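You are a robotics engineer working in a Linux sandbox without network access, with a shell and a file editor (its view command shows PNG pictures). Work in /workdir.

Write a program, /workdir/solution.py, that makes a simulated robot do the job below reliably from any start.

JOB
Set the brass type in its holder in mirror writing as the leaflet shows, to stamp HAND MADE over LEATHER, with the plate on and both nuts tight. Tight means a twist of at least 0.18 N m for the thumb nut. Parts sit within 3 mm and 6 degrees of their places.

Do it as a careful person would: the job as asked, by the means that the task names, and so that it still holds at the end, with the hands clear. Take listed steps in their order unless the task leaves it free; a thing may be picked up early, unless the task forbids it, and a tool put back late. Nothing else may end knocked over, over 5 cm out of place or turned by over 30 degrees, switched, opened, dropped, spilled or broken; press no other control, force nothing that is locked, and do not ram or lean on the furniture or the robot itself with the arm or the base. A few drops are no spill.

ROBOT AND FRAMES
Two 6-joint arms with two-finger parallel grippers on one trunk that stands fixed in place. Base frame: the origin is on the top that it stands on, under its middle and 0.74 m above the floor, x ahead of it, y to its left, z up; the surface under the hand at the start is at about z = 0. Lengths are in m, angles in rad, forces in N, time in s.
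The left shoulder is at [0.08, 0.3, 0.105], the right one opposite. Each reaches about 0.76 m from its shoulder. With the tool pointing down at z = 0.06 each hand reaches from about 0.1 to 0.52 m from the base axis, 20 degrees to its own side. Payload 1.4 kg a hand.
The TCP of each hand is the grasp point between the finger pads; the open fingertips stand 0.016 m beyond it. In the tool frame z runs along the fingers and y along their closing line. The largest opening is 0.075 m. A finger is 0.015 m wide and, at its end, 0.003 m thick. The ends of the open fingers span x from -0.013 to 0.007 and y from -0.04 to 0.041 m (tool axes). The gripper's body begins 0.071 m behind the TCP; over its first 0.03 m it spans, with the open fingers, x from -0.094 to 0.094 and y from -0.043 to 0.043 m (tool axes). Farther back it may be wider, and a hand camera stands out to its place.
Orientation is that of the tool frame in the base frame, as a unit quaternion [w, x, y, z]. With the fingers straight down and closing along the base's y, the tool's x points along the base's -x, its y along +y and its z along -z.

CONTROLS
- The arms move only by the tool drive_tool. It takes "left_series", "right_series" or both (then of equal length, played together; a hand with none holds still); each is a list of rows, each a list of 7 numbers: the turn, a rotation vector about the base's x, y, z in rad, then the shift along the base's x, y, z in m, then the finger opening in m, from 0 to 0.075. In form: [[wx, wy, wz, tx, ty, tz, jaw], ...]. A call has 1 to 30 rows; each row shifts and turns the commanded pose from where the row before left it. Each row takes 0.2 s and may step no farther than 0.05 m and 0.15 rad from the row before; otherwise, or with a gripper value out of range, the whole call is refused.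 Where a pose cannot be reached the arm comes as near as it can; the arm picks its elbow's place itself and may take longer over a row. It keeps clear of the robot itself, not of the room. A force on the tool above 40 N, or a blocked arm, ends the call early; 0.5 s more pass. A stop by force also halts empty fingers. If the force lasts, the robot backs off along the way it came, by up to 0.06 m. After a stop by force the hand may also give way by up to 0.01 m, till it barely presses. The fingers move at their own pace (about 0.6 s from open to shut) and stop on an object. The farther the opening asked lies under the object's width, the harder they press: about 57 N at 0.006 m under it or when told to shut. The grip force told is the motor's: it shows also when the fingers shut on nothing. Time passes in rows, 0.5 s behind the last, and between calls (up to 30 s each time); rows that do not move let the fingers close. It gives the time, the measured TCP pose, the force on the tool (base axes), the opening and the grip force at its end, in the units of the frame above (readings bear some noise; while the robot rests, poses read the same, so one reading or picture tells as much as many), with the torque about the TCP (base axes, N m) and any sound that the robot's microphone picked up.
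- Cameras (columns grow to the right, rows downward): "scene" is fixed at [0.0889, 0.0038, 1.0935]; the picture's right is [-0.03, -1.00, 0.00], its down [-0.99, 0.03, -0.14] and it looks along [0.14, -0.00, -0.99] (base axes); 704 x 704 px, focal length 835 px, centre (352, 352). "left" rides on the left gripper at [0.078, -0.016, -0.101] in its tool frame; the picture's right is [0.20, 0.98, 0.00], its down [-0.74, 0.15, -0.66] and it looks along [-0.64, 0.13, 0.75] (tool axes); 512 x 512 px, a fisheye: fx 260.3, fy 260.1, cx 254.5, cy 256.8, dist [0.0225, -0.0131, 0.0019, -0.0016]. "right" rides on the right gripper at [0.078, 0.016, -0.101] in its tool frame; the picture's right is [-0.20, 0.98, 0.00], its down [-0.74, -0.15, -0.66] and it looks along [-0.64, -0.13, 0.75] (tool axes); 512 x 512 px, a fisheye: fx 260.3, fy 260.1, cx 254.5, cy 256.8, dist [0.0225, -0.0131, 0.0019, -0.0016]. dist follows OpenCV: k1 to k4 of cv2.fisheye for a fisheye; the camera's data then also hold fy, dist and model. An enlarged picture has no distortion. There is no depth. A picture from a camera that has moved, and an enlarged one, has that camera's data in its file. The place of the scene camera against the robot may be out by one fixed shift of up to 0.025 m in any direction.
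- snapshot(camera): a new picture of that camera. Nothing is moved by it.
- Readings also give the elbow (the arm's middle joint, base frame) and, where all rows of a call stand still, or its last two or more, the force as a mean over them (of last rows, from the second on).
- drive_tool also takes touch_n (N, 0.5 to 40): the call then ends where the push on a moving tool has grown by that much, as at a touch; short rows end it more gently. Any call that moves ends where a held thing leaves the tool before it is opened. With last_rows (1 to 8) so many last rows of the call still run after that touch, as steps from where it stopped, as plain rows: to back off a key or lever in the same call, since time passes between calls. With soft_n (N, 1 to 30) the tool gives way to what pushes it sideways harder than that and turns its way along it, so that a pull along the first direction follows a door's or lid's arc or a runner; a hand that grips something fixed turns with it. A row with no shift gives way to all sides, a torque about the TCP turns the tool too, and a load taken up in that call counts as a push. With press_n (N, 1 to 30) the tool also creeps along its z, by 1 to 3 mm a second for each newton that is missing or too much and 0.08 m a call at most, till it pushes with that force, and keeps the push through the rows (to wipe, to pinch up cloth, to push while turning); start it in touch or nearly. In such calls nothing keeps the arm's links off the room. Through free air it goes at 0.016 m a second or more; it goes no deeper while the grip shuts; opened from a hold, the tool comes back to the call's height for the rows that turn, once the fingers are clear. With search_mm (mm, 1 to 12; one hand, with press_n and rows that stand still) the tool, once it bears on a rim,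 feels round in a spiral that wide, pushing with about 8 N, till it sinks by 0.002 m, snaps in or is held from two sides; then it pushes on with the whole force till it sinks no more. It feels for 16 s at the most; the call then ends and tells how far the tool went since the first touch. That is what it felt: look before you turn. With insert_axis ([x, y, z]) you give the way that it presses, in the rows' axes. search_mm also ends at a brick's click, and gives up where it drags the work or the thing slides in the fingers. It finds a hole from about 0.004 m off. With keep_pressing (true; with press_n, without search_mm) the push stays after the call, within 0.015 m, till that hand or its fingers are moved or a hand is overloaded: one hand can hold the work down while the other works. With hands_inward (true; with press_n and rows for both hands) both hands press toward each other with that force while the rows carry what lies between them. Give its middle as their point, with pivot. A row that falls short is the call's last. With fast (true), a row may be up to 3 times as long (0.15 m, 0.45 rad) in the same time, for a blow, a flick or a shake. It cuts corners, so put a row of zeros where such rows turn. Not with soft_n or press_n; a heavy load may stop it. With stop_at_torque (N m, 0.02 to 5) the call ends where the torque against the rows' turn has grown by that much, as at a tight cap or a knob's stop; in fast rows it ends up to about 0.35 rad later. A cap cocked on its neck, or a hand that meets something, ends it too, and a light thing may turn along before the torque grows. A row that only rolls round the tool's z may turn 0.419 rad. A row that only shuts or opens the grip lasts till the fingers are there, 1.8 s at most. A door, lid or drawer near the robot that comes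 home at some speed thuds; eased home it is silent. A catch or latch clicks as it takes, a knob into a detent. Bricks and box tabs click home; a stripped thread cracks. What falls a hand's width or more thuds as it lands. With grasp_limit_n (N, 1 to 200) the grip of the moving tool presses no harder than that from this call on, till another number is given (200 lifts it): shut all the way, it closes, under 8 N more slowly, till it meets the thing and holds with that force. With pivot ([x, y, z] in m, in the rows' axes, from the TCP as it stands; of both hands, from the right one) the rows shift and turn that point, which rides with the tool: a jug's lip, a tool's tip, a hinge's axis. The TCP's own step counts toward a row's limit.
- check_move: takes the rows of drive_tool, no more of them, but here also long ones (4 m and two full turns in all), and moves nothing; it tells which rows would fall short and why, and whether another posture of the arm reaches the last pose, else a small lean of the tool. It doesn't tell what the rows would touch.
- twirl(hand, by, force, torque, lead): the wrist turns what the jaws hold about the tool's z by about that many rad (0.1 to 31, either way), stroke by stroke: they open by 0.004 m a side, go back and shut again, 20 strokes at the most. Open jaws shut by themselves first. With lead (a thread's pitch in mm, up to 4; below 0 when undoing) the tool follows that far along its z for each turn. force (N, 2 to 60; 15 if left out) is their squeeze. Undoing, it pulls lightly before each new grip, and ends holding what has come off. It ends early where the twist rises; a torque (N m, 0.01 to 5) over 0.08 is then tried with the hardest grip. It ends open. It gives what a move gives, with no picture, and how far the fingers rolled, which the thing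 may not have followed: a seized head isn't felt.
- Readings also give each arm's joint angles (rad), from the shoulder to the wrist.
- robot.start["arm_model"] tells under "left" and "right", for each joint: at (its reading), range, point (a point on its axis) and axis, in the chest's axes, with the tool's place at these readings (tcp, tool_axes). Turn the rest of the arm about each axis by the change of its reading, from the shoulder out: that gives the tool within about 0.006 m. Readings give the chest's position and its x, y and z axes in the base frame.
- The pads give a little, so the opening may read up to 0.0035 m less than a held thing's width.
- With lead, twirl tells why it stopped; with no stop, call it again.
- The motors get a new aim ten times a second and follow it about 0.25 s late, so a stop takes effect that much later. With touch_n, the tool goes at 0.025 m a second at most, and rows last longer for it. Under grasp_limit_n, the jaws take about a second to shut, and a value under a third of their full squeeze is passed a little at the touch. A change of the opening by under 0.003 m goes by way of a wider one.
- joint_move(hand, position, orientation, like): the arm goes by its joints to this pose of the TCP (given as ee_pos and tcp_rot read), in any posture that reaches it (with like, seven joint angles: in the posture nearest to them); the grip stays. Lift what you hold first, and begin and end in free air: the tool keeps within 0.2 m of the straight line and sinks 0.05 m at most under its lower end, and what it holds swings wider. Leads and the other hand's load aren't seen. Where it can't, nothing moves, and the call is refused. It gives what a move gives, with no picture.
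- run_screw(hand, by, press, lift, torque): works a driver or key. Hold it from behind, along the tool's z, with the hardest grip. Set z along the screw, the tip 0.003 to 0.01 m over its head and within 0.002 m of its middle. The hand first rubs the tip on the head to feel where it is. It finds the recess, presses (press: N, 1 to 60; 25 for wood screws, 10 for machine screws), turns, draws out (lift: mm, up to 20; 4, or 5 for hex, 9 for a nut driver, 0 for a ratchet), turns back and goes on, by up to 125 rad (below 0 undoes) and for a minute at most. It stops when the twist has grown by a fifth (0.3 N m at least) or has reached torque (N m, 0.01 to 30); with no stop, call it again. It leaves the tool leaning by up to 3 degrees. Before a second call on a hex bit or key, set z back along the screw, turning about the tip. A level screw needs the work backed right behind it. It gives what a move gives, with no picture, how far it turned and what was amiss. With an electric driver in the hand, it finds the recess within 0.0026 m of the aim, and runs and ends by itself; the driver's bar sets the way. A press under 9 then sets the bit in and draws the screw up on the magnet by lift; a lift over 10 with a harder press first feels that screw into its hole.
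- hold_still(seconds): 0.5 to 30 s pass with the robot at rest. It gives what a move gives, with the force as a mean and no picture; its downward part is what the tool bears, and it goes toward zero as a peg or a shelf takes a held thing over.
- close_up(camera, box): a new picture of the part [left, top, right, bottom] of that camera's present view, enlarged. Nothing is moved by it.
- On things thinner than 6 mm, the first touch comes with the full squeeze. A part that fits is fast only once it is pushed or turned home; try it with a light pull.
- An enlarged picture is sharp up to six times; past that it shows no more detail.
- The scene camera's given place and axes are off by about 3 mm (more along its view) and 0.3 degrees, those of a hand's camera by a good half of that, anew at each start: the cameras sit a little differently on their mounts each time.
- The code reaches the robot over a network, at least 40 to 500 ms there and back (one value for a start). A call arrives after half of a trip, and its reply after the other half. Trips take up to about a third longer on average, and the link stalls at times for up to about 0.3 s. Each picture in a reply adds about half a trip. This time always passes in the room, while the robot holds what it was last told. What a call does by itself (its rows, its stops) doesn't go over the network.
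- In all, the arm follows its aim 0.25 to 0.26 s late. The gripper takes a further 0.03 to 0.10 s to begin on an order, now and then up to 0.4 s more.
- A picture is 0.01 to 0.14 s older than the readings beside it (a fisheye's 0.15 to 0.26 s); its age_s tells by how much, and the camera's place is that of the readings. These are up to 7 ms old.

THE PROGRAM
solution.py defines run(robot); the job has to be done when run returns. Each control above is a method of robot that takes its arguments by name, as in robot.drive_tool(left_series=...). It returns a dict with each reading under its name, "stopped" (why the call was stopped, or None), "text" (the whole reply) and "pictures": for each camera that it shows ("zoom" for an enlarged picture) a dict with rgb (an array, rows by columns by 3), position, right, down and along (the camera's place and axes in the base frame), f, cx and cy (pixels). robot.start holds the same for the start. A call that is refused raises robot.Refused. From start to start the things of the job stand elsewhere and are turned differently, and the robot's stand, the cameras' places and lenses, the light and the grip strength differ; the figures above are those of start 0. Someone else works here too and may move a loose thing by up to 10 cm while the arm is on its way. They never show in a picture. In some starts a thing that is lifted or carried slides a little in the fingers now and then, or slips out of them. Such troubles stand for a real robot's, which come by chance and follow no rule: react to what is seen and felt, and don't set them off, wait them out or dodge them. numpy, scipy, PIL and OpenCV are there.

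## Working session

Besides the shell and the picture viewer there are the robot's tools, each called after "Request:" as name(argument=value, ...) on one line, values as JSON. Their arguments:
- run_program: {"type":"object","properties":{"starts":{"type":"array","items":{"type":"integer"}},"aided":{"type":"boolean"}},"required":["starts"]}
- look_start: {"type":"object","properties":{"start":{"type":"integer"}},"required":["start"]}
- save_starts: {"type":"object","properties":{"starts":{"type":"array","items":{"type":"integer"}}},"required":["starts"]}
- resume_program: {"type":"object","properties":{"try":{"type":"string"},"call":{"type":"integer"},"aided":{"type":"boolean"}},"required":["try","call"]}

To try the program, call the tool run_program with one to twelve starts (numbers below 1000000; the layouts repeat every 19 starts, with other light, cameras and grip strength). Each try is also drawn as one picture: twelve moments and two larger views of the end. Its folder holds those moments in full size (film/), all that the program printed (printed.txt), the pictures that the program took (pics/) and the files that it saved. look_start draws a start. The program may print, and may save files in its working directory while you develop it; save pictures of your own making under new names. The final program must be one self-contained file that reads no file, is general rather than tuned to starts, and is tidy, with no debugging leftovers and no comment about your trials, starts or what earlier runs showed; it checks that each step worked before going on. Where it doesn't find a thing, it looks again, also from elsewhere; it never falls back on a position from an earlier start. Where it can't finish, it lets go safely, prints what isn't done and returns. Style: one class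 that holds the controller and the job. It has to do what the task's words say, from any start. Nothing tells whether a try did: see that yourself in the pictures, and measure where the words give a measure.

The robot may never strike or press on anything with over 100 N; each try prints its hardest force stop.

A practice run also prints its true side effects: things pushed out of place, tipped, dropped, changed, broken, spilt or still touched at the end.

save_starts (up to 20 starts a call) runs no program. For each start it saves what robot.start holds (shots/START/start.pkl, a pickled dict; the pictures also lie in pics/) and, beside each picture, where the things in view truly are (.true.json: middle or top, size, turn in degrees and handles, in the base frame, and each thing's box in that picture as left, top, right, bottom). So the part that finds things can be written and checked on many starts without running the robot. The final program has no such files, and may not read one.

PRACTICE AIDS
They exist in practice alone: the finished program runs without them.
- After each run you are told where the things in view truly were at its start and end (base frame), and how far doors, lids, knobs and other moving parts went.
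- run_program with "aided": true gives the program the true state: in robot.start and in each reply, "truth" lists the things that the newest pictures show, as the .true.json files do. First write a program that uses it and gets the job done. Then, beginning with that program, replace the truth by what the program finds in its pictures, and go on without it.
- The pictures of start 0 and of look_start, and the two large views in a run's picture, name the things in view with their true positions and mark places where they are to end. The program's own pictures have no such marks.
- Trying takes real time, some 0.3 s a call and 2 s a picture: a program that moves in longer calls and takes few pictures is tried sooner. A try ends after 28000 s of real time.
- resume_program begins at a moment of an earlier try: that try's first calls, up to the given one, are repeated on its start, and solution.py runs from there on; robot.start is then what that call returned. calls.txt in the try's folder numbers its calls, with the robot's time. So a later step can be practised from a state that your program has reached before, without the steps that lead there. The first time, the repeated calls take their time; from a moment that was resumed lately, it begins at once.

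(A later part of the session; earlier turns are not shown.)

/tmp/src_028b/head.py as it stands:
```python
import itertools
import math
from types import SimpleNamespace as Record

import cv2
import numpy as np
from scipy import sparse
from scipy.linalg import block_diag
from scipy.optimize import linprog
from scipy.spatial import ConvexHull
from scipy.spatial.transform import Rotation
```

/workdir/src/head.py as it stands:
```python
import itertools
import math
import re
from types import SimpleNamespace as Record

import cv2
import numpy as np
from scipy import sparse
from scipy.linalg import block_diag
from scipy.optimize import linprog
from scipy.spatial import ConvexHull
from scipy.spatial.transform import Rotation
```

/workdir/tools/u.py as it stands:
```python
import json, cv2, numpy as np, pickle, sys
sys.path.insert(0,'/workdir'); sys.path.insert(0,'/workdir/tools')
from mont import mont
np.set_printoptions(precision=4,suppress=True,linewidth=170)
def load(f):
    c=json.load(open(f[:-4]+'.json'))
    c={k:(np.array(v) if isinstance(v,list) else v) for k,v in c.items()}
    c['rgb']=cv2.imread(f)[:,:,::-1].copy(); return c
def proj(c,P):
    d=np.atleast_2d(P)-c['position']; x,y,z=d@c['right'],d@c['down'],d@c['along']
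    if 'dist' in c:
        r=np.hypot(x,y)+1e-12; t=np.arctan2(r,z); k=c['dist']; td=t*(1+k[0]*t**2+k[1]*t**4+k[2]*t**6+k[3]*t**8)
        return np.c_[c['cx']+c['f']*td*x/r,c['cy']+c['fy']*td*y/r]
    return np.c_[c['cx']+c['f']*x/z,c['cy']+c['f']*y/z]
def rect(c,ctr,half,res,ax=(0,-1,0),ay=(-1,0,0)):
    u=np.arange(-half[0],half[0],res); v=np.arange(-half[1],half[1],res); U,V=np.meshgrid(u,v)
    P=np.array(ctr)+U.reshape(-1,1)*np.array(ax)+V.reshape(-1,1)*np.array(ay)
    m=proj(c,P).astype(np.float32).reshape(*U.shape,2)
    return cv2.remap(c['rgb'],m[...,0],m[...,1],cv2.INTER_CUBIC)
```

```bash
cd /workdir; sed -n 1,250p src/h_look.py
```

```text
    # ------------------------------------------------------------ looking

    def picture(self, name, lens, points=None, rim=0):
        """A camera's whole view, or the part of it round the points, short of its rim, enlarged."""
        if points is None:
            return view_of(self.robot.snapshot(camera=name)["pictures"][name])
        uv = pixels(lens, points).clip(rim, lens.size - rim)
        half = max(np.ptp(uv, axis=0).max() / 2, lens.size[0] / 12 + 1)
        middle = ((uv.max(0) + uv.min(0)) / 2).clip(rim + half, lens.size - rim - half)
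        corners = [int(b) for b in (*(middle - half), *(middle + half))]
        return view_of(self.robot.close_up(camera=name, box=corners)["pictures"]["zoom"])

    def look(self, arm, points=None):
        """A picture from the hand, with the fingers as all that blocks it."""
        view = self.picture(arm.name, changed(arm.lens, pose=true_camera(arm, arm.q)), points, rim=70)
        arm.q = joint_angles(arm.side, view.read @ inv(arm.mount))
        view.pose, view.tool = true_camera(arm, arm.q), true_tool(arm, arm.q)
        view.blockers = finger_solids(view.tool, arm.held.width if arm.held else arm.width)
        return view

    def among(self, view, middle, half, without=None):
        """The view with whatever stands between the camera and the place round middle as blockers."""
        probes = middle + box_corners(*[np.linspace(-half, half, 5)] * 3)
        solids = placed(np.eye(4), self.solids(without), -0.0005)
        near = [s for s in solids if hidden(placed(np.eye(4), [s], half / 4), probes, view.pose[:3, 3]).any()]
        decoys = outlines_of([part for part in self.parts if part is not without], 0.002) + placed(self.leaflet, LEAFLET.solids)
        decoys += placed(self.holder, self.mounted(plate=False), 0.002) + placed(np.eye(4), view.blockers, 0.002)
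        faces = [s for pocket in self.filled for s in placed(self.holder @ PIECE_SEATS[pocket], [LETTER_FIELD])]
        return changed(view, blockers=view.blockers + placed(np.eye(4), near, -0.001), decoys=decoys, faces=faces,
                       ground=[FLOOR] + solids + placed(self.slab, BARS))

    def dressed_holder(self):
        """The holder's edges, with those of what has been put on it."""
        lines = [apply(PIECE_SEATS[pocket], loop(o, PIECE_FACE)) for pocket in self.filled for o in OUTLINES[POCKETS[pocket]]]
        lines += [apply(PLATE_SEAT, loop(o, z)) for o in PLATE_OUTLINES for z in (0, -PLATE_THICKNESS) if self.plate_on]
        solids = [s for pocket in self.filled for s in placed(PIECE_SEATS[pocket], PIECES[None].solids, 0.0012)]
        solids += placed(PLATE_SEAT, PLATE.solids) * self.plate_on
        solids += [s for stud in self.nuts_on for s in placed(NUT_SEATS[stud], [NUT_KIND.box], 0.002)]
        return with_edges(HOLDER, lines, 0.003, solids)

    def orient_holder(self, sightings):
        """Turns the empty holder's pose round if the gap shows in the other row."""
        votes = sum(way * refine([view], MIDDLE_POCKET, T @ half, spread(1e-4, 0.01), 0).share
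                    for view, T in sightings for way, half in ((1, np.eye(4)), (-1, HALF_TURN)))
        note("holder votes %.2f of %d" % (votes, len(sightings)))
        if votes < 0 and not self.filled:
            self.holder = self.holder @ HALF_TURN

    def scene_views(self):
        """The scene camera's whole view and enlarged tiles of the table; the first time, finds the fixed things."""
        whole = self.picture("scene", None)
        whole.pose = self.scene_shift @ whole.read
        first = self.leaflet is None
        if first:
            fit = find_slab(whole)
            if fit.share < 0.5:
                raise Trouble("the slab is not found")
            self.slab = fit.pose
        tiles, half = [], np.array([0.15, 0.12])
        for middle in box_corners((-0.19, 0.09), np.linspace(-0.44, 0.44, 5), (0,))[:, :2] + self.slab[:2, 3]:
            corners = box_corners(*zip(middle - half - 0.015, middle + half + 0.015), (0, 0.03))
            if in_view(whole, pixels(whole, box_corners(*np.linspace(middle - half, middle + half, 5).T, (0,)))).any():
                tiles.append(changed(self.picture("scene", whole, corners), low=middle - half, high=middle + half))
        if first:
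            slab = refine(tiles, SLAB, self.slab, spread(0.01, (0.2, 0.2, 2)), 0.002).pose
            self.scene_shift = shift(z=SLAB_TOP - slab[2, 3]) @ self.scene_shift
            self.slab = levelled(pose(slab[:3, :3], (*slab[:2, 3], SLAB_TOP)))
        for view in [whole, *tiles]:
            view.pose = self.scene_shift @ view.read
        if first:
            fit = find_leaflet(whole, self.slab)
            if fit.share < 0.5:
                raise Trouble("the leaflet is not found")
            self.leaflet = fit.pose
        for view in [whole, *tiles]:
            view.blockers = placed(self.leaflet, LEAFLET.solids, 0.002) + placed(self.slab, SLAB.solids, -0.002) \
                + self.stands()[:-1] + [s for arm in self.arms for s in arm_solids(arm)]
        return whole, tiles

    def find_holder(self, whole, tiles):
        """Looks for the holder in a whole view and its enlarged tiles; tells whether its place is known."""
        shape, fits = self.dressed_holder(), []
        if self.holder is not None and still_there(tiles, shape, self.holder):
            return True
        for fit in find_long_part(whole, tiles, shape, self.slab, 360 if self.filled else 180):
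            T = bedded(whole, self.slab, fit.pose)
            fits.append(changed(refine(fit.views, shape, T, spread((0.01, 0.01, 0.003), (0.7, 0.7, 2)), 0.0015),
                                views=fit.views))
        fit = best_of(fits)
        note("holder", [round(f.share, 2) for f in fits])
        if fit.share < (0.7 if self.holder_sure else 0.52):
            return self.holder_sure
        before, self.holder = self.holder, bedded(whole, self.slab, fit.pose)
        if before is not None and apart(before, self.holder) < 0.01 and before[:3, 0] @ self.holder[:3, 0] < -0.99:
            self.holder = self.holder @ HALF_TURN
        elif before is None or apart(before, self.holder) >= 0.01:
            self.orient_holder([(view, fit.pose) for view in fit.views])
        return True

    def overviews(self):
        """Each half of the slab as a hand's camera shows it from high up."""
        for arm in self.arms:
            for q in self.viewpoints(arm, apply(self.slab, (-0.12 * arm.side, 0, 0.08)), 0.06)[:1]:
                self.park(but=arm)
                self.travel(arm, q, WIDE_OPEN)
                yield self.look(arm)

    def survey(self):
        """Looks the whole table over: with the scene camera, and with the hands' for what that does not show."""
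        self.park()
        whole, tiles = self.scene_views()
        if not self.plate_on and not (self.plate and still_there(tiles, PLATE, self.plate.pose)):
            self.plate = find_plate(whole, tiles, self.slab, self.doubted, 0.8 if self.plate else 0.62) or self.plate
        loose_plate = [self.plate] if self.plate and not self.plate_on else []
        on_top = outlines_of([plate for plate in loose_plate if plate.askew], 0.001)
        masked = [changed(view, blockers=view.blockers + on_top) for view in [whole, *tiles]]
        if not self.find_holder(masked[0], masked[1:]) and not any(self.find_holder(view, [view]) for view in self.overviews()):
            raise Trouble("the holder is not found")
        self.holder_sure = True
        for view in tiles:
            view.blockers += placed(self.holder, HOLDER.solids[:1] + self.mounted(), 0.001) + outlines_of(loose_plate, 0.001)
        self.take_stock(tiles)
        for arm in self.arms:
            if not arm.calibrated:
                self.calibrate(arm)
        for view in self.overviews() if self.plate is None else ():
            if plate := find_plate(view, [view], self.slab, self.doubted, 0.62):
                self.plate = plate
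                break
        self.proofread()
        self.sweep(tiles)

    def take_stock(self, views):
        """Lists the loose parts anew: those that these views show, and the known ones that they cannot rule out."""
        found = [part for part in small_parts(views, self.slab) if not near_any(part.pose, self.doubted)]
        before, self.parts = self.parts, []
        self.admit(part for part in before
                   if part.askew or part.seen_close and any(apart(part.pose, other.pose) < 0.012 for other in found))
        self.admit(found)
        self.admit(part for part in before if self.lacking(part.kind) > 0
                   and (part.seen_close or not any(shows(view, part.pose[None, :3, 3])[0] for view in views)))
        stock = [*SPARES, *(letter for pocket, letter in POCKETS.items() if pocket not in self.filled)]
        letters = [part.letter for part in self.parts]
        for part in self.parts:
            if not part.seen_close and letters.count(part.letter) > stock.count(part.letter):
                part.letter = None
        note("survey", [k.name for k in self.missing()], [(p.letter or p.kind.name, p.pose[:3, 3].round(3).tolist()) for p in self.parts])

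    def admit(self, parts):
        """Adds to the loose parts those that are new, and for which there is room where they seem to lie."""
        for part in parts:
            if all(apart(part.pose, other.pose) > 0.014 for other in self.parts) \
                    and (part.askew or distance(self.solids() + placed(self.slab, BARS), part.pose[:3, 3]) > 0.002):
                self.parts.append(part)

    def lacking(self, kind):
        """How many parts of this kind are not accounted for."""
        loose = len(POCKETS) + len(SPARES) - len(self.filled) if kind is PIECE_KIND else len(STUDS) - len(self.nuts_on)
        return loose - sum(part.kind is kind for part in self.parts)

    def missing(self):
        return [kind for kind in (PIECE_KIND, NUT_KIND) if self.lacking(kind) > 0]

    def forget(self, part):
        self.parts = [other for other in self.parts if other is not part]

    def lose(self, part, near):
        """Strikes a part off the known ones, to be looked for near that place first."""
        if part is self.plate:
            self.plate, self.type_checked = None, False
        else:
            self.forget(part)
            self.lost.append(near)

    def viewpoints(self, arm, point, margin):
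        """Joint readings at which the hand's camera looks down on the point, the steepest first."""
        room, found = self.obstacles(arm), []
        angles = np.arange(8) * np.pi / 4 + min(1.0, 5 * self.unrest) * self.random.random()
        for lean, heading, roll in itertools.product((0.15, 0.45, 0.75), angles, angles):
            R = rz(heading) @ ry(lean) @ DOWN @ rz(roll)
            q = readings_for(arm, pose(R, point + R @ (0.035, 0, -0.14)))
            if leeway(q) > 0.15 and elbow_room(arm, q) > 0.02 and self.clearance(arm, q, WIDE_OPEN, room) > margin:
                eye = true_camera(arm, q)[:3, 3]
                if (steep := unit(eye - point)[2]) > 0.6 and not hidden(self.solids(), point[None] + 0.02 * UP, eye)[0]:
                    found.append((steep, q))
        return [q for _, q in sorted(found, key=lambda f: -f[0])]

    def calibrate(self, arm):
        """Finds how far the arm truly is from its readings, from views of the holder and the plate."""
        tilt = 0.1 if self.holder[2, 2] > 0.9999 else 0.5
        marks = [Record(shape=self.dressed_holder(), pose=self.holder, cov=spread((0.001, 0.001, 0.0005), (tilt, tilt, 0.2)))]
        if self.plate and not self.plate.askew:
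            marks.append(Record(shape=PLATE, pose=self.plate.pose, cov=spread((0.0015, 0.0015, 0.0007), 0.25)))
        places = [apply(mark.pose, (x, 0, 0)) for mark in marks for x in (0, -0.08, 0.08)]
        options = [q for place in places for q in self.viewpoints(arm, place, 0.045)]
        views, sightings, agree = [], [], []

        def sighted(view, *doubt):
            found = []
            for k, mark in enumerate(marks):
                view.pose = true_camera(arm, view.q)
                fit = find_near(view, mark.shape, mark.pose, *doubt)
                note("cal", arm.name, k, "share %.2f" % fit.share, getattr(fit, "count", 0), (twist_of(inv(mark.pose) @ fit.pose) * MMDEG).round(1) if fit.share else "")
                if fit.share > 0.65 and fit.count > 150:
                    found.append((view.q, k, changed(fit, pose=inv(view.pose) @ fit.pose, view=view)))
            return found

        self.park(but=arm)
        while options and len(views) < 12 and len({id(q) for (q, _, _), good in zip(sightings, agree) if good}) < 6:
            self.travel(arm, max(options, key=lambda q: min(np.linalg.norm((q - view.q) * (2, 2, 2, 1, 1, 0.7))
                                                            for view in views)) if views else options[0], WIDE_OPEN)
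            views.append(changed(self.look(arm), q=arm.q))
            views[-1].blockers += placed(self.leaflet, LEAFLET.solids) + self.stands()[:-1]
            shot("cal", views[-1], [])
            sightings += sighted(views[-1], *((0.018, 3.5, 200) if sum(agree) < 6 else (0.008, 2, 80)))
            agree = solve_arm(arm, marks, sightings)
        sightings = [sighting for view in views for sighting in sighted(view, 0.003, 0.7, 10)]
        agree = solve_arm(arm, marks, sightings)
        note("calibrated", np.array(agree, int), (arm.error * 1000).round(0))
        if len({id(q) for (q, _, _), good in zip(sightings, agree) if good}) < 4:
            arm.error, arm.from_world = np.zeros_like(arm.error), np.eye(4)
            raise Trouble(f"the {arm.name} arm is not calibrated")
        self.orient_holder([(fit.view, fit.view.pose @ fit.pose) for _, k, fit in sightings if k == 0])
        arm.calibrated = True

    def chances(self, views, cells, covered_cells):
        """How likely a missing part is at each cell: most where one was lost, and where these views show nothing."""
        free = (distance(self.stands() + placed(self.leaflet, LEAFLET.solids), cells) > 0.005) & (cells[:, 0] > 0.0)
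        unseen = np.where(np.any([shows(view, cells) for view in views], axis=0) | covered_cells, 0.01, 1.0)
        usual = np.exp(-np.maximum(beyond(self.slab, SLAB_HALF, cells) - 0.05, 0) / 0.03)
        likely = usual * unseen if self.likely is None else np.maximum(self.likely, 0.01 * usual * np.sqrt(unseen))
        while self.lost:
            away = np.linalg.norm((cells - self.lost.pop())[:, :2], axis=1)
            likely += 5 * np.exp(-away / 0.04) + unseen * np.exp(-away / 0.12)
        return likely * free

    def sweep(self, views):
        """Looks with the hands' cameras, at the likeliest places first, till nothing is missing."""
        cells = apply(self.slab, box_corners(np.arange(-0.5, 0.51, 0.025), np.arange(-0.3, 0.23, 0.025), (0,)))
        cells[:, 2] = floor_under(self.slab, cells) + 0.008
        under = distance(self.solids(), cells) < 0.003
        cells[under, 2] = 0.04
        self.likely = self.chances(views, cells, under)
        near = np.linalg.norm(cells[:, None, :2] - cells[:, :2], axis=2)
        for _ in range(24):
            self.likely *= bool(self.missing())
            worth = (near < 0.06) @ self.likely
            if not self.missing() or worth.max() < 1.5 and self.wanted():
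                break
```

```bash
cd /workdir; sed -n 251,490p src/h_look.py
```

```text
            current = next((arm.side for arm in self.arms if not arm.parked), 0)
            k = np.argmax(worth * np.where(cells[:, 1] * current < -0.08, 0.4, 1))
            self.likely *= np.interp(near[k], (0.03, 0.06, 0.08), (0.1, 0.4, 1))
            if view := self.look_round(cells[k], 0.09):
                self.refit_holder(view, cells[k])
                self.add_parts(view, small_parts([self.among(view, cells[k], 0.1)], self.slab))
                for kind in self.missing():
                    self.add_strays(view, kind)
                self.likely[shows(self.among(view, cells[k], 0.1), cells)] *= 0.03

    def go_and_face(self, point, slant):
        """Brings a hand's camera over the point, by slant (0 to 1) less steeply than it can be; gives the arm, or None."""
        for arm in sorted(self.arms, key=lambda arm: 0.12 * arm.parked - arm.side * point[1]):
            if options := self.viewpoints(arm, point, 0.025):
                self.park(but=arm)
                self.travel(arm, options[int(slant * len(options))], WIDE_OPEN)
                return arm
        return None

    def look_round(self, middle, half, slant=0.0):
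        """A hand's view of the square of the table round the middle, or None."""
        if arm := self.go_and_face(middle, slant + min(self.unrest, 0.6) * self.random.random()):
            view = self.look(arm, middle + at_height(ring(1.06 * half), 0.01))
            return changed(view, middle=middle, low=middle[:2] - half, high=middle[:2] + half)
        return None

    def add_parts(self, view, parts):
        """Admits the parts that a hand's view shows; tells whether any was new."""
        known = len(self.parts)
        self.admit(changed(part, seen_close=True) for part in parts)
        note("sweep", view.middle.round(3), [(p.letter or p.kind.name, p.askew, p.pose[:3, 3].round(3).tolist()) for p in self.parts[known:]])
        shot("sweep", view, [(p.kind.shape, p.pose) for p in self.parts[known:]])
        return len(self.parts) > known

    def add_strays(self, view, kind):
        """Adds the parts of this kind that a hand's view shows askew, or on top of something."""
        for _ in range(3):
            strays = [part for part in stray_parts(self.among(view, view.middle, 0.1), kind)
                      if self.lacking(kind) > 0 or not near_any(part.pose, self.doubted)]
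            if not self.add_parts(view, strays) or self.lacking(kind) <= 0:
                break

    def refit_holder(self, view, place):
        """Measures the holder anew, if it is near the place and shows well."""
        if beyond(self.holder, HOLDER_HALF, place) < 0.05:
            fit = find_near(view, self.dressed_holder(), self.holder, 0.003, 0.7, 20)
            self.holder = fit.pose if fit.share > 0.6 and fit.count > 100 else self.holder

    def refit_small(self, arm, part):
        """A close view of a piece or a nut, and the part's fit in it: at rest, unless it shows better askew."""
        middle = part.pose[:3, 3]
        view = self.look(arm, middle + box_corners(*[(-1, 1)] * 3) * (0.034 if part.askew else 0.024))
        if part.askew:
            self.refit_holder(view, middle)
        view = self.among(view, middle, 0.03, part)
        fit = part_at(view, part.kind, middle, self.slab, 0.016, FROM_HAND)
        if part.askew or fit.score < 0.68:
            eye = part.seen_from if part.askew else view.pose[:3, 3]
            tipped = part_askew(view, part.kind, eye, middle, 0.008 if part.askew else 0.012)
            room = fit.score > 0 and distance(view.ground, fit.pose[:3, 3]) > 0.002
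            note("tipped %.2f %.0f" % (tipped.score, tipped.worth), "rest %.2f %.0f" % (fit.score, room and worth_of(view, part.kind, fit)))
            part.askew, part.seen_from = not room or tipped.worth > 1.15 * max(0.0, worth_of(view, part.kind, fit)), eye
            fit = tipped if part.askew else fit
        return view, fit

    def relocate(self, arm, part):
        """Finds a loose part anew from close by."""
        kind, before, middle = part.kind, part.pose, part.pose[:3, 3]
        if kind is PLATE_KIND:
            fit = find_near(view := self.look(arm), PLATE, before, 0.006, *((4, 160) if part.askew else (1.5, 40)))
            fit.score, fit.letter = fit.share, None
            part.askew = not (fit.share and on_bars(fit.pose, self.slab))
        else:
            view, fit = self.refit_small(arm, part)
        note("relocate", part.letter, getattr(fit, "letter", 0), "score %.2f" % fit.score, (twist_of(inv(before) @ fit.pose) * MMDEG).round(1) if fit.score > 0 else "", "ASKEW" * bool(part.askew))
        shot("rel", view, [(PIECES[fit.letter] if kind is PIECE_KIND else kind.shape, fit.pose)] if fit.score > 0 else [])
        if fit.score < kind.least_score:
            self.lose(part, middle)
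            self.doubted.append(middle)
            raise Trouble(f"a {kind.name} is not where it was")
        part.pose, part.seen_close = fit.pose, True
        if part.letter and not fit.letter and angle(before[:3, 2], fit.pose[:3, 2]) < 0.5:
            part.pose = fit.pose @ (HALF_TURN if before[:3, 1] @ fit.pose[:3, 1] < 0 else np.eye(4))
        else:
            part.letter = fit.letter
        if kind is not PLATE_KIND and not part.askew:
            lowest = apply(part.pose, kind.corners)[:, 2].min()
            above = lowest - min((0.0, SLAB_TOP), key=lambda floor: abs(lowest - floor))
            part.pose = pose(part.pose[:3, :3], along_ray(view, part.pose[:3, 3], part.pose[2, 3] - above))
            note("above %.1f" % (above * 1000), "moved", ((part.pose - before)[:3, 3] * 1000).round(1))

    def look_closer(self, parts):
        """Measures one of the parts from close by, for want of a way to take any of them."""
        for part in parts:
            if not part.seen_close and (arm := self.go_and_face(part.pose[:3, 3], 0.1 + 0.5 * self.random.random())):
                return self.relocate(arm, part)
        for part in parts:
            self.lose(part, part.pose[:3, 3])
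            self.doubted += [] if part.seen_close or part.letter else [part.pose[:3, 3]]
        raise Trouble("no part that is needed is found within reach")

    def fit_held(self, arm, view):
        """Measures how the part sits in the fingers, unless it still shows where it was measured."""
        held, kind = arm.held, arm.held.part.kind
        shape, upright, pad = shape_of(held.part), pose(DOWN), shift(*DOWN @ PAD)
        near, T = in_frame(view, upright @ inv(view.tool)), upright @ held.pose
        if held.share:
            fit = refine([near], shape, T, spread(0.00008, 0.2), 0)
            note("same %.2f of %.2f" % (fit.share, held.share), (twist_of(inv(T) @ fit.pose) * MMDEG).round(2))
            if fit.share > held.share - 0.13:
                return
        cell, doubt = max(0.0004, pixel_size(near, T[:3, 3])), sighted_spread(near, T, 0.003, 0.0002, 0.3)
        fit = best_of(refine([near], shape, B, doubt, 0.0008, T) for _, B in [(0, T), *search(near, shape, [T], 0.004, cell, 1)])
        note("held near %.2f" % fit.share)
        if fit.share < 0.82:
            poses = [shift(z=dz) @ pad @ pose(ry(a)) @ inv(pad) @ T for dz in (0, -0.003, 0.003, -0.007)
                     for a in np.radians(np.arange(-45, 46, 3 if kind is PLATE_KIND else 5))]
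            slid = [refine([near], shape, B, upright_spread(B, (0.003, 0.002, 0.003), (1, 4, 1)), 0.0012)
                    for _, B in search(near, shape, poses, 0.012, cell, 8)]
            fit = max([fit, *slid], key=lambda other: (other.share - 0.06 * (other is not fit)) * other.count ** 0.25)
        note("held share %.2f n %d" % (fit.share, fit.count), (twist_of(inv(held.pose) @ inv(upright) @ fit.pose) * MMDEG).round(2), "y %.2f" % (1000 * fit.pose[1, 3]))
        if fit.share < 0.5:
            shot("heldbad", view, [(shape, view.tool @ held.pose)])
            raise Trouble(f"the {kind.name} is not seen in the fingers")
        held.pose, held.share = inv(upright) @ fit.pose, fit.share

    def inspect(self, arm):
        """Measures the held part in a picture of its own, and gives that."""
        part, T = arm.held.part, true_tool(arm, arm.q) @ arm.held.pose
        view = self.look(arm, None if part.kind is PLATE_KIND else T[:3, 3] + box_corners(*[(-0.02, 0.02)] * 3))
        self.fit_held(arm, view)
        shot("held", view, [(shape_of(part), view.tool @ arm.held.pose)])
        return view

    @staticmethod
    def read_held(arm, view):
        """Reads the held piece's letter, if its face shows."""
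        part, T = arm.held.part, view.tool @ arm.held.pose
        if part.kind is PIECE_KIND and T[:3, 2] @ unit(view.pose[:3, 3] - T[:3, 3]) > 0.35:
            likeness, letter, turned = (guesses := read_letter(view, T))[0]
            note("held letter", part.letter, letter, "%.2f" % likeness)
            if legible(guesses) and abs(turned[:3, 0] @ T[:3, 0]) > 0.9:
                kept = letter in SAME_HALF_TURNED
                part.letter, arm.held.pose = letter, arm.held.pose if kept else inv(view.tool) @ turned

    def fit_holder(self, view):
        fit = find_near(view, self.dressed_holder(), self.holder, 0.003, 0.7, 8)
        note("holder share %.2f" % fit.share, getattr(fit, "count", 0), (twist_of(inv(self.holder) @ fit.pose) * MMDEG).round(2) if fit.share else "")
        self.holder_sure = fit.share >= 0.5
        if not self.holder_sure:
            shot("holderbad", view, [(self.dressed_holder(), self.holder)])
            raise Trouble("the holder is not where it was")
        self.holder = fit.pose

    def sight(self, arm, seat):
        """Measures the held part and the holder in one picture; gives the part's pose over its seat."""
        held, part = arm.held, arm.held.part
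        middle = (true_tool(arm, arm.q) @ held.pose)[:3, 3]
        points = np.r_[middle + box_corners(*[(-0.016, 0.016)] * 3),
                       apply(self.holder, seat[:3, 3] * (1, 1, 0) + at_height(ring(0.08 if part.kind is NUT_KIND else 0.042), 0))]
        view = self.look(arm, None if part.kind is PLATE_KIND else points)
        self.fit_held(arm, view if part.kind is PLATE_KIND else self.among(view, middle, 0.02, part))
        T = view.tool @ held.pose
        self.fit_holder(changed(view, blockers=view.blockers + placed(T, part.kind.shape.solids, 0.0007)))
        shot("sight", view, [(shape_of(part), T), (self.dressed_holder(), self.holder)])
        return inv(self.holder @ seat) @ view.tool @ held.fix @ held.pose

    def is_home(self, view, pocket):
        """Whether the right piece is home in the pocket, as far as the view tells against what is believed."""
        T, letter, believed = self.holder @ PIECE_SEATS[pocket], POCKETS[pocket], pocket in self.filled
        on_top = outlines_of([part for part in self.parts if apart(part.pose, T) > 0.006], 0)
        face = apply(T, box_corners(*[np.linspace(-0.006, 0.006, 4)] * 2, (PIECE_FACE,)))
        if hidden(on_top, face, view.pose[:3, 3]).mean() > 0.2:
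            return believed
        others = [s for other in self.filled - {pocket} for s in placed(PIECE_SEATS[other], PIECES[None].solids)]
        among = changed(view, blockers=view.blockers + on_top + placed(self.holder, others + HOLDER.solids))
        fit = refine([among], PIECES[letter], T, spread((0.002, 0.002, 0.0001), 1), 0.001)
        off, guesses = twist_of(inv(T) @ fit.pose), read_letter(view, fit.pose)
        likeness = max(value for value, same, B in guesses if same == letter and B[:3, 0] @ T[:3, 0] > 0.9)
        in_place = fit.share > 0.55 and abs(off[:3]).max() < 0.0028 and np.linalg.norm(off[3:]) < 0.08
        note(*(["seated", letter, believed, "share %.2f" % fit.share, (off * MMDEG).round(2), "%.2f" % likeness, guesses[0][1], "%.2f" % guesses[0][0]] if believed or fit.share > 0.4 else ["empty", letter]))
        if believed:
            return in_place and not (legible(guesses) and guesses[0][0] > likeness + 0.06)
        return in_place and fit.share > 0.7 and legible(guesses) and guesses[0][0] < likeness + 0.02

    def check_pockets(self, view, pockets):
        """Notes which of these pockets have their piece home in them; tells whether all that had still have."""
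        before = set(self.filled)
        for pocket in pockets:
            seat = self.holder @ PIECE_SEATS[pocket]
            if self.is_home(view, pocket):
                self.filled.add(pocket)
                self.parts = [part for part in self.parts if apart(part.pose, seat) > 0.008]
            elif pocket in self.filled:
                shot("seatedbad", view, [(PIECES[POCKETS[pocket]], seat)])
                self.filled.remove(pocket)
                self.lost.append(seat[:3, 3])
        shot("seated", view, [(self.dressed_holder(), self.holder)])
        return self.filled >= before

    def proofread(self):
        """Looks the holder over, a third at a time, if its type may have been upset and the plate is out of the way."""
        if self.type_checked or self.plate is None or self.plate.askew:
            return
        for x in (-0.057, 0, 0.057):
            if view := self.look_round(apply(self.holder, (x, 0, 0.005)), 0.055, slant=0.2):
                self.fit_holder(view)
                if len(self.filled) < len(POCKETS):
                    self.add_strays(view, PIECE_KIND)
                if not self.check_pockets(view, [pocket for pocket in POCKETS if abs(pocket[0] - x) < 0.02]):
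                    self.add_strays(view, PIECE_KIND)
        self.type_checked = True

    def check_plate(self, arm):
        """Makes sure with the hand's camera that the plate lies flat on the holder."""
        view = self.look(arm)
        self.fit_holder(changed(view, blockers=view.blockers + placed(self.holder @ PLATE_SEAT, PLATE.solids, 0.001)))
        view.blockers += placed(self.holder, self.mounted() + HOLDER.solids)
        fit = find_near(view, PLATE, self.holder @ PLATE_SEAT, 0.002, 0.7, 10)
        corners = apply(inv(self.holder @ PLATE_SEAT) @ fit.pose, PLATE_KIND.corners) if fit.share > 0.5 else np.inf
        note("plate share %.2f" % fit.share, fit.share and (twist_of(inv(self.holder @ PLATE_SEAT) @ fit.pose) * MMDEG).round(2))
        shot("plate", view, [(PLATE, fit.pose)] if fit.share else [])
        if abs(corners - PLATE_KIND.corners).max() > 0.003:
            raise Trouble("the plate is not flat on the holder")
        self.plate_on = True

    def nut_height(self, arm, stud):
        """How high the nut on this stud stands over the plate."""
        view = self.look(arm, apply(self.holder, at_height(ring(0.06, centre=stud), 0.005)))
        self.fit_holder(view)
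        seat = self.holder @ NUT_SEATS[stud]
        fit = best_of(refine([view], NUT, seat @ shift(z=z), spread((0.0007, 0.0007, 0.002), 1), 0.001)
                      for z in np.arange(0, 0.009, 0.0015))
        note("nut share %.2f" % fit.share, (twist_of(inv(seat) @ fit.pose) * MMDEG).round(2))
        shot("nut", view, [(NUT, fit.pose), (self.dressed_holder(), self.holder)])
        if fit.share < 0.5:
            del self.nuts_on[stud]
            self.lost.append(seat[:3, 3])
            raise Trouble("a nut is not on its stud")
        return (inv(seat) @ fit.pose)[2, 3]
```

```bash
cd /workdir; cat src/i_plan.py; cat dev/nuts.py dev/drop2.py dev/full.py dev/drop.py dev/notes.py
```

```text
    # ------------------------------------------------------------ planning

    def seats(self, part):
        """The free seats on the holder that the part may take, as (place, pose)."""
        if part.kind is PLATE_KIND:
            return [(None, PLATE_SEAT), (None, PLATE_SEAT @ HALF_TURN)]
        if part.kind is NUT_KIND:
            return [(stud, seat @ pose(R)) for stud, seat in NUT_SEATS.items() if stud not in self.nuts_on
                    for R in headings(np.eye(3), 360, 30)]
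        turns = [np.eye(4)] + [HALF_TURN] * (part.letter in SAME_HALF_TURNED)
        free = [pocket for pocket, letter in POCKETS.items() if pocket not in self.filled and part.letter in (letter, None)]
        return [(pocket, PIECE_SEATS[pocket] @ T) for pocket in free[:3] for T in turns]

    def stages(self, part):
        """The ways of putting the part down: the plate on its bars, others at the freest spot of each zone of the table."""
        kind = part.kind
        if kind is PLATE_KIND:
            poses = [self.slab @ PLATE_ON_BARS @ T for T in (np.eye(4), HALF_TURN)]
            return [Record(pose=T, rest=0, floor=T[2, 3] - PLATE_THICKNESS, cost=0.0) for T in poses]
        local = box_corners(np.arange(-0.32, 0.321, 0.01), np.arange(-0.23, 0.1, 0.01), (0,))
        cells = apply(self.slab, local)
        cells[:, 2] = floor_under(self.slab, cells)
        things = [s for s in self.solids(part) if distance([s], apply(self.slab, (0, 0, -0.006))) > 0]
        room = stacked(things + placed(self.slab, BARS))
        free = np.minimum(gaps(room, cells + 0.011 * UP), abs(beyond(self.slab, SLAB_HALF, cells)) + 0.012)
        worth = np.minimum(free, 0.06) - 0.05 * np.linalg.norm(cells - self.holder[:3, 3], axis=1)
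        worth += self.unrest * 0.02 * self.random.random(len(cells))
        zones = (local[:, 0] + 0.325) // 0.13 * 2 + (local[:, 1] > -SLAB_HALF[1])
        best = [np.argmax(np.where(zones == zone, worth, -1)) for zone in np.unique(zones)]
        radius = np.linalg.norm(kind.corners[:, :2], axis=1).max()
        return [Record(pose=resting(kind.corners, R, cells[k], cells[k, 2]), rest=rest, floor=cells[k, 2],
                       cost=0.5 * np.linalg.norm(cells[k] - part.pose[:3, 3]) + 0.01 / min(free[k], 0.06))
                for k in best if free[k] > radius + 0.02
                for rest, base in enumerate(kind.rests[:3]) for R in headings(base, 360, 30)]

    def strain(self, arm, T, opening, room):
        """How near to its limits and to obstacles the arm comes on its way down to T; infinite if too near."""
        low = readings_for(arm, T)
        if leeway(low) < 0.07 or leeway(high := readings_for(arm, shift(z=HOVER) @ T)) < 0.07:
            return np.inf
        own, gap = min(elbow_room(arm, low), elbow_room(arm, high)), np.inf
        if own < -0.016 or any(name == arm.name and own < least + 0.004 and np.linalg.norm(q - low) < 0.6
                               for name, q, least in self.barred):
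            return np.inf
        for q in (low, 0.7 * low + 0.3 * high, high):
            if (gap := min(gap, self.clearance(arm, q, opening, room))) < 0.0005:
                return np.inf
        failed = sum(math.exp(-8 * ((q - high) ** 2).sum()) for other, q in self.shunned if other == arm.name)
        return 0.04 / min(leeway(low), leeway(high)) + 0.0006 / gap + 40 * max(0.0, 0.035 - own) \
            + 2.5 * failed + self.unrest * self.random.random()

    def shuts_freely(self, arm, T, grip, room):
        """Whether the fingers can shut at the pose T without catching anything but the part."""
        q = readings_for(arm, T)
        return all(self.clearance(arm, q, opening, room) > 0 for opening in np.linspace(grip.width - 0.009, grip.opening, 4)[:-1])

    @staticmethod
    def detour(arm, T):
        """The cost of getting to the tool pose T from where the arm is."""
        return 0.4 * arm.parked + 0.06 * abs(readings_for(arm, T) - arm.q).sum()

    def best_target(self, task, arm, grip, moves):
        """The cheapest place for a part in this grip: its seat, or a stage from which fewer moves seat it."""
        best, kind = Record(cost=np.inf), task.part.kind
        if moves == 1:
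            for place, seat in self.seats(task.part):
                R = seat[:3, :3] @ grip.pose[:3, :3]
                if abs(R[2, 1]) < 0.2 and kind.leans[0] < math.atan2(-R[2, 0], -R[2, 2]) < kind.leans[1]:
                    T = self.holder @ shift(z=max(kind.release, 0.003) + 2 * task.slack) @ seat @ grip.pose
                    cost = max(self.strain(arm, T, grip.width + more, task.room) for more in (-0.002, 0.008))
                    best = Record(cost=cost, place=place, seat=seat, tool=T) if cost < best.cost else best
            return best
        for stage in task.stages:
            known = task.costs.get(key := (id(stage), moves - 1), moves - 2)
            if stage.rest and moves == 2 or 1 + stage.cost + known >= best.cost:
                continue
            for T in settings_down(kind, stage, grip.pose):
                cost = 1 + stage.cost + 2 * angle(T[:3, 2], stage.pose[:3, 2]) ** 2
                if cost + known < best.cost:
                    cost += self.strain(arm, T @ grip.pose, grip.width + GAP, task.room)
                if cost + known < best.cost:
                    if key not in task.costs:
                        task.costs[key] = known = self.best_grip(task, stage.pose, kind.grips[stage.rest], moves - 1).cost
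                    if cost + known < best.cost:
                        best = Record(cost=cost + known, stage=stage, pose=T, seat=None, tool=T @ grip.pose)
        return best

    def best_grip(self, task, T, grips, moves, to_beat=None):
        """The cheapest grip on the part at the pose T from which that many moves seat it.

        With a plan to beat this is the first move, and the way from where the arms are counts too.
        """
        best = to_beat or Record(cost=np.inf)
        for grip, arm in itertools.product(sorted(grips, key=lambda grip: grip.cost), self.arms):
            key, cost = (id(grip.plain), arm.name, moves), grip.cost
            if cost + task.costs.get(key, moves - 1) >= best.cost:
                continue
            cost += self.strain(arm, T @ grip.approach, grip.opening, task.room)
            cost += self.detour(arm, T @ grip.approach) if to_beat else 0
            if cost + moves - 1 < best.cost and (not to_beat or self.shuts_freely(arm, T @ grip.approach, grip, task.room)):
                if key not in task.costs:
                    task.costs[key] = self.best_target(task, arm, grip.plain, moves).cost
                if cost + task.costs[key] < best.cost:
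                    best = Record(cost=cost + task.costs[key], part=task.part, arm=arm, grip=grip, moves=moves)
        return best

    def task_for(self, part, moves, slack=0.0):
        """What planning needs to know about one part; slack is how far the fingers may brush what is there."""
        return Record(part=part, room=self.obstacles(without=part) + np.float32((0, 0, 0, slack)), slack=slack,
                      costs={}, stages=self.stages(part) if moves > 1 else [])

    def plan_moves(self, parts, slack):
        """The part that is the easiest to seat, with the arm and the grip for its first move; or None."""
        best = Record(cost=np.inf)
        parts = sorted(parts, key=lambda part: min(apart(part.pose, true_tool(arm, arm.q)) + arm.parked for arm in self.arms))
        for cramped, moves in itertools.product((False, True), (1, 2, 3, 4)):
            for part in (part for part in parts if moves > 1 or not part.askew):
                grips = grips_on(part.kind, part.pose[:3, :3])
                grips = cramped_grips(grips, part.pose[2, :3]) if cramped else grips
                before, best = best, self.best_grip(self.task_for(part, moves, slack), part.pose, grips, moves, best)
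                if moves > 1 and best is not before:
                    break
            if best.cost < 2.5 + (1.5 + 2 * self.unrest) * moves:
                break
        return best if best.cost < np.inf else None

    def plan_grab(self, parts, slack):
        """The easiest way of just getting hold of one of the parts, so as to set it down in the open; or None."""
        best = Record(cost=np.inf)
        for leans in ((0.0,), (0.3, -0.3, 0.55, -0.55)):
            for part in parts:
                room = self.task_for(part, 1, slack).room
                for grip, arm in itertools.product(grabs_on(part, leans), self.arms):
                    if grip.cost < best.cost:
                        T = part.pose @ grip.pose
                        cost = grip.cost + self.strain(arm, T, grip.opening, room)
                        if cost < best.cost and (cost := cost + self.detour(arm, T)) < best.cost \
                                and self.shuts_freely(arm, T, grip, room):
                            best = Record(cost=cost, part=part, arm=arm, grip=grip, moves=0)
            if best.cost < np.inf:
                return best
        return None

    def plan(self, parts, slack=0.0):
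        """What to take next, and how: first what lies askew, last what cannot be seated from where it lies; or None."""
        small = [part for part in parts if part.kind is not PLATE_KIND]
        plates = [part for part in parts if part.kind is PLATE_KIND]
        for planner, among, more in ((self.plan_grab, [part for part in small if part.askew], 0.001),
                                     (self.plan_moves, [part for part in small if not part.askew] + plates, 0.0),
                                     (self.plan_moves, plates, 0.003),
                                     (self.plan_grab, [part for part in small if part.seen_close], 0.002)):
            for _ in range(10):
                if (plan := planner(among, slack + more)) is None:
                    break
                if self.allowed(plan.arm, plan.part.pose @ plan.grip.approach, plan.grip.opening):
                    return plan
        return None

    def open_place_for(self, arm):
        """Where a part can be let go of just as it was taken up, but for its heading; or None."""
        held, best = arm.held, Record(cost=np.inf)
        task, taken = self.task_for(held.part, 2), held.taken_at @ held.pose
        for stage in task.stages:
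            T = resting(held.part.kind.corners, stage.pose[:3, :3] @ taken[:3, :3], stage.pose[:3, 3], stage.floor)
            T = shift(z=max(0.002, stage.floor + 0.011 - apply(T @ inv(held.pose), PAD)[2])) @ T
            if not stage.rest and stage.cost < best.cost:
                cost = stage.cost + self.strain(arm, T @ inv(held.pose), arm.width + 2 * GAP, task.room)
                best = Record(cost=cost, stage=stage, pose=T, seat=None, tool=T @ inv(held.pose)) if cost < best.cost else best
        return best if best.cost < np.inf else None

    def nearest_target(self, arm, first):
        """The place for the held part from which the fewest moves, but at least that many, seat it; or None."""
        grip = Record(pose=inv(arm.held.pose), width=arm.held.width)
        for moves, slack in itertools.product(range(first, 5), (0, 0.0015)):
            best = self.best_target(self.task_for(arm.held.part, moves, slack), arm, grip, moves)
            if best.cost < np.inf:
                return best
        return None

    def target_for(self, arm):
        """Where the held part goes next. An unread piece, or a plate that has been dropped, is first put down."""
        held, part = arm.held, arm.held.part
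        first = 2 if part.askew or part.kind is PIECE_KIND and part.letter is None else 1
        for _ in range(10):
            target = self.open_place_for(arm) if held.blind else self.nearest_target(arm, first)
            if target is None and not held.blind and part.kind is not PLATE_KIND:
                target = self.open_place_for(arm)
            if target is None:
                break
            if self.allowed(arm, target.tool, arm.width + GAP):
                return target
        raise Trouble(f"there is no place for a {part.kind.name} as it is held")

    def stroke_round(self, stud):
        """The arm that can turn farthest round a stud, and its tool's poses on the holder for one such stroke."""
        room, strokes = self.obstacles(), []
        poses = [NUT_SEATS[stud] @ pose(rz(-a)) @ NUT_GRIP for a in np.arange(0, 4 * np.pi, STROKE_STEP)]
        for arm in self.arms:
            runs = itertools.groupby(poses, lambda T: self.strain(arm, self.holder @ T, NUT_OPENING, room) < np.inf
                                     and elbow_room(arm, readings_for(arm, self.holder @ T)) > 0.012)
            strokes += [(arm, list(run)[1:-1]) for free, run in runs if free]
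        arm, stroke = max(strokes, key=lambda s: len(s[1]) * (1.3 - 0.3 * s[0].parked), default=(None, []))
        note("stroke", arm and arm.name, len(stroke))
        if len(stroke) < 7:
            raise Trouble("a nut is out of reach")
        return arm, stroke
DEV.keep={'sight','held','rel','nut','plate','sweep'}
TypeSetter.wanted=lambda s:[p for p in s.parts if p.kind is NUT_KIND] if s.plate_on else [s.plate]*bool(s.plate)
TypeSetter.undone=lambda s:['nuts']*(sum(s.nuts_on.values())<2)
TypeSetter.proofread=lambda s:None
TypeSetter.missing=lambda s:[NUT_KIND]*(s.lacking(NUT_KIND)>0)
PATIENCE=10
_att=TypeSetter.attempt
def attempt(s,*a):
    if time.time()-DEV.t0>1500: raise RuntimeError('wall clock')
    return _att(s,*a)
TypeSetter.attempt=attempt
# practice of the recovery: lets the plate and one nut fall on the way to the holder
DROP2=Record(rng=np.random.default_rng(os.getpid()),done=set())
_low=TypeSetter.lower_on
def lower_on(s,arm,seat):
    kind=arm.held.part.kind
    if kind.name not in DROP2.done:
        DROP2.done.add(kind.name); rng=DROP2.rng; share=rng.choice([.4,.7,1,1,1])
        A,B=arm.held.taken_at,shift(*rng.normal(0,.005,2),rng.uniform(0,.01))@s.holder@seat@inv(arm.held.pose)
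        T=A@twist(share*twist_of(inv(A)@B)); T[2,3]=max(T[2,3],B[2,3])
        s.hover(arm,T)
        note('DROP',kind.name,share)
        s.robot.drive_tool(**{arm.name+'_series':[[0]*6+[min(.075,arm.width+.012)]]*3})
        s.grip(arm,0.0)
    _low(s,arm,seat)
TypeSetter.lower_on=lower_on
DEV.keep={'held','rel','nut','plate','sweep','blocked'}
PATIENCE=12
_att=TypeSetter.attempt
def attempt(s,*a):
    if time.time()-DEV.t0>4800: raise RuntimeError('wall clock')
    return _att(s,*a)
TypeSetter.attempt=attempt
# practice of the recovery: lets a piece fall over the holder, in runs in which none has slipped by itself
DROP=Record(rng=np.random.default_rng(os.getpid()),slips=0,done=0)
DROP.at=sorted(DROP.rng.choice(np.arange(7,17),2,replace=False))
_note=note
def note(*a):
    if a and a[0]=='slip': DROP.slips+=1
    _note(*a)
_ease=TypeSetter.ease_in
def ease_in(s,arm,seat):
    if DROP.slips<=DROP.done<2 and len(s.filled)>=DROP.at[DROP.done]:
        DROP.done+=1
        s.hover(arm,shift(*DROP.rng.normal(0,.008,2),DROP.rng.uniform(0,.015))@s.holder@seat@inv(arm.held.pose))
        note('DROP',DROP.done)
        s.robot.drive_tool(**{arm.name+'_series':[[0]*6+[0.03]]*3})
        s.grip(arm,0.0)
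    _ease(s,arm,seat)
TypeSetter.ease_in=ease_in


# ---- dev only
cv2.setNumThreads(1)
import time, os, pickle, traceback
MMDEG=np.array([1e3]*3+[180/np.pi]*3)
DEV=Record(t=0,n=0,t0=time.time(),robot=None,keep=set(),truth=None)
np.set_printoptions(suppress=True,linewidth=200)
def note(*a):
    with open('log.txt','a') as f: print('%d %.0f/%.0f/%.0f'%(DEV.n,DEV.t,time.time()-DEV.t0,time.process_time()),*a,file=f)
def tool_note(T): return 'pitch %.0f side %.0f head %.0f'%(np.degrees(math.atan2(-T[2,0],-T[2,2])),np.degrees(math.asin(T[2,1])),np.degrees(math.atan2(T[1,0],T[0,0])))
def shot(name,view,items):
    im=cv2.resize(np.ascontiguousarray(view.rgb[:,:,::-1]),None,fx=1.5,fy=1.5,interpolation=cv2.INTER_CUBIC)
    for (shape,T),col in zip(items,itertools.cycle([(0,0,255),(0,255,0)])):
        P=seen_edges(view,shape,T)[0]
        for p in (pixels(view,apply(T,P))+.5)*1.5-.5 if len(P) else (): cv2.circle(im,tuple(np.round(p*8).astype(int)),9,col,-1,cv2.LINE_AA,3)
    cv2.imwrite('s%04d_%s.jpg'%(DEV.n,name),im,[1,85])
    if name in DEV.keep or name.endswith('bad'): pickle.dump(({k:v for k,v in vars(view).items() if k!='smooth'},[T for _,T in items]),open('v%04d_%s.pkl'%(DEV.n,name),'wb'))
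class Spy:
    def __init__(s,r): s.r=r; s.start=r.start; s.Refused=r.Refused
    def __getattr__(s,k):
        def f(**kw):
            r=getattr(s.r,k)(**kw); DEV.n+=1; DEV.t=r.get('time_s',DEV.t); DEV.last=r
            with open('raw.pkl','ab') as fh: pickle.dump((DEV.n,k,kw,{a:b for a,b in r.items() if a not in('pictures','truth')}),fh)
            return r
        return f
def run(robot):
    if 'BLOB' in globals():
        job=TypeSetter.__new__(TypeSetter); job.robot=Spy(robot); job.arms=[Record(held=None),Record(held=None)]; job.random=np.random.default_rng(0); job.doubted=[]; job.shunned=[]; job.lost=[]; job.barred=[]; job.likely=None; job.holder_sure=job.type_checked=True; job.last_trouble=None; restore(job,BLOB)
    else: job=TypeSetter(Spy(robot))
    try: main(job)
    except Exception: note(traceback.format_exc()); print('CRASH',traceback.format_exc()[-600:])
def main(job):
    if 'BLOB' in globals(): job.swing_aside=lambda:None; job.survey=lambda:job.__dict__.pop('survey')
    job.run()
def said(r): return ' | '.join(l for l in r['text'].split('\n') if not l.startswith(('left_','right_','time_s','chest')))[:500]
KINDS={k.name:k for k in (PIECE_KIND,NUT_KIND,PLATE_KIND)}
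def pack(p): return p and {**{k:v for k,v in vars(p).items() if k!='view'},'kind':p.kind.name}
def unpack(d): return d and Record(**{'askew':False,'seen_close':False,**d,'kind':KINDS[d['kind']]})
def dump(job):
    d={k:v for k,v in vars(job).items() if k not in('robot','arms','parts','plate','random','swing_aside','survey')}
    d.update(parts=[pack(p) for p in job.parts],plate=pack(job.plate),arms=[{**vars(a),'held':None,'lens':changed(a.lens,rgb=None,smooth=None)} for a in job.arms],n=DEV.n)
    pickle.dump(d,open('state%04d.pkl'%DEV.n,'wb'))
def restore(job,blob):
    import base64
    d=pickle.loads(base64.b64decode(blob)); DEV.n=d.pop('n')
    for a,x in zip(job.arms,d.pop('arms')): vars(a).update(x)
    vars(job).update(d); job.parts=[unpack(p) for p in d['parts']]; job.plate=unpack(d['plate'])
    if job.plate and hasattr(job.plate,'on_bars'): job.plate.askew=not vars(job.plate).pop('on_bars')
_step=TypeSetter.step
def step(self): dump(self); _step(self)
TypeSetter.step=step
```

```bash
cd /workdir; cat tools/ed.py tools/lib.py tools/lg2.sh; ls runs | tail -12; ls runs/032_start64 runs/032_start64/pics | head -30; ls shots | head -60 | tr '\n' ' '
```

```text
import os; os.chdir('/workdir')
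def _p(f): return f if '/' in f else 'src/%s.py'%f
def sub(f,*pairs):
    f=_p(f); s=open(f).read()
    for a,b in zip(pairs[::2],pairs[1::2]):
        assert a in s,(f,a); s=s.replace(a,b)
    open(f,'w').write(s)
def between(f,a,b,new):
    f=_p(f); s=open(f).read(); i=s.index(a); j=s.index(b,i) if b else len(s); open(f,'w').write(s[:i]+new+s[j:])
import os; os.environ['OMP_NUM_THREADS']='1'; os.environ['OPENBLAS_NUM_THREADS']='1'
import glob, sys, pickle, json, time
sys.path.insert(0,'/workdir/tools')
from mont import mont
from u import load
_src=''.join(open(_f).read() for _f in ['/workdir/src/head.py']+sorted(glob.glob('/workdir/src/[a-z]_*.py')))
_f='/tmp/cat_src.py'; open(_f,'w').write(_src); exec(compile(_src,_f,'exec'))
def quatR(q): return Rotation.from_quat([q[1],q[2],q[3],q[0]]).as_matrix()
def draw(view,shape,T,size=400,pad=1.3,im=None,col=(0,255,0)):
    P,_,_=seen_edges(view,shape,T); P=P if len(P) else shape.points; uv=pixels(view,apply(T,P)); ok=in_view(view,uv)
    if ok.any(): uv=uv[ok]
    c=(uv.min(0)+uv.max(0))/2; h=max((uv.max(0)-uv.min(0)).max()/2*pad,10); s=size/(2*h)
    M=np.array([[s,0,size/2-s*c[0]],[0,s,size/2-s*c[1]]]); im=cv2.warpAffine(np.ascontiguousarray(view.rgb[:,:,::-1]),M,(size,size),flags=cv2.INTER_CUBIC)
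    im=(255*(im/255.)**0.75).astype(np.uint8)
    for p in uv@M[:,:2].T+M[:,2]: cv2.circle(im,tuple(np.round(p*8).astype(int)),7,(0,0,255),-1,cv2.LINE_AA,3)
    return im
def label(im,t): cv2.putText(im,str(t),(3,im.shape[0]-6),0,.45,(0,255,255),1); return im
def closed(o,z): return at_height(np.r_[o,o[:1]],z)

np.set_printoptions(precision=4,suppress=True,linewidth=170)
def scenes(): return dict(sorted({int(f.split('start')[1].split('/')[0]):f for f in glob.glob('/workdir/runs/00[78]_start*/log.pkl')}.items()))
MMDEG=np.array([1e3]*3+[180/np.pi]*3); VERB=[0]
def note(*a):
    if VERB[0]: print(*a,flush=True)
def shot(*a): pass
def tool_note(T): return 'pitch %.0f side %.0f head %.0f'%(np.degrees(math.atan2(-T[2,0],-T[2,2])),np.degrees(math.asin(T[2,1])),np.degrees(math.atan2(T[1,0],T[0,0])))
def loadv(f):
    d,Ts=pickle.load(open(f,'rb')); v=Record(**{"glare":True,**d}); v.smooth=cv2.GaussianBlur(v.rgb.astype(np.float32),(0,0),0.7); return v,Ts
def crop(v,p,half,size,items=(),gamma=.55):
    """camera-fixed crop round world point p; half in m"""
    c=pixels(v,np.array([p]))[0]; s=size/(2*half/pixel_size(v,p)); M=np.array([[s,0,size/2-s*c[0]],[0,s,size/2-s*c[1]]])
    im=cv2.warpAffine(np.ascontiguousarray(v.rgb[:,:,::-1]),M,(size,size),flags=cv2.INTER_CUBIC); im=(255*(im/255.)**gamma).astype(np.uint8)
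    for (shape,T),col in zip(items,[(0,0,255),(0,255,0)]*9):
        P,_,ex=seen_edges(v,shape,T)
        for q,e in zip(pixels(v,apply(T,P))@M[:,:2].T+M[:,2],ex): cv2.circle(im,tuple(np.round(q*8).astype(int)),8,col if e==1 else (255,255,0),-1,cv2.LINE_AA,3)
    return im
#!/bin/sh
# lg2.sh RUN a b [width]: short log
awk -v a=$2 -v b=$3 '$1>=a && $1<=b' /workdir/runs/$1/log.txt | grep -vE "^[0-9]+ [0-9/]+ (same|travel|holder share|held near|above|width|cal |over|held letter|down off|held share|seated|eased|seat |stroke (True|False)|nut share|check |holder votes|corners|home in|set down|empty)" | sed -E 's#^([0-9]+) ([0-9]+)/([0-9]+)/([0-9]+)#\1 \4#; s/(calibrated \[[^]]*\]).*/\1/; s/(survey \[[^]]*\]).*/\1/; s/joints allow.*\] \[/[/; s/ +/ /g' | cut -c1-${4:-120}
031_start1
031_start2
032_start107
032_start118
032_start47
032_start54
032_start58
032_start60
032_start64
032_start70
032_start71
032_start72
runs/032_start64:
calls.txt
film
film.png
log.txt
pics
printed.txt
raw.pkl
s0038_cal.jpg
s0040_cal.jpg
s0042_cal.jpg
s0044_cal.jpg
s0047_cal.jpg
s0049_cal.jpg
s0052_cal.jpg
s0055_cal.jpg
s0057_cal.jpg
s0060_cal.jpg
s0063_cal.jpg
s0066_cal.jpg
s0084_cal.jpg
s0088_cal.jpg
s0091_cal.jpg
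s0093_cal.jpg
s0095_cal.jpg
s0098_cal.jpg
s0100_cal.jpg
s0102_cal.jpg
s0105_cal.jpg
s0107_cal.jpg
0 1 10 100 101 102 103 104 105 106 107 108 109 11 110 111 112 113 114 115 116 117 118 119 12 13 14 15 16 17 18 2 3 4 5 6 7 8 9 
```

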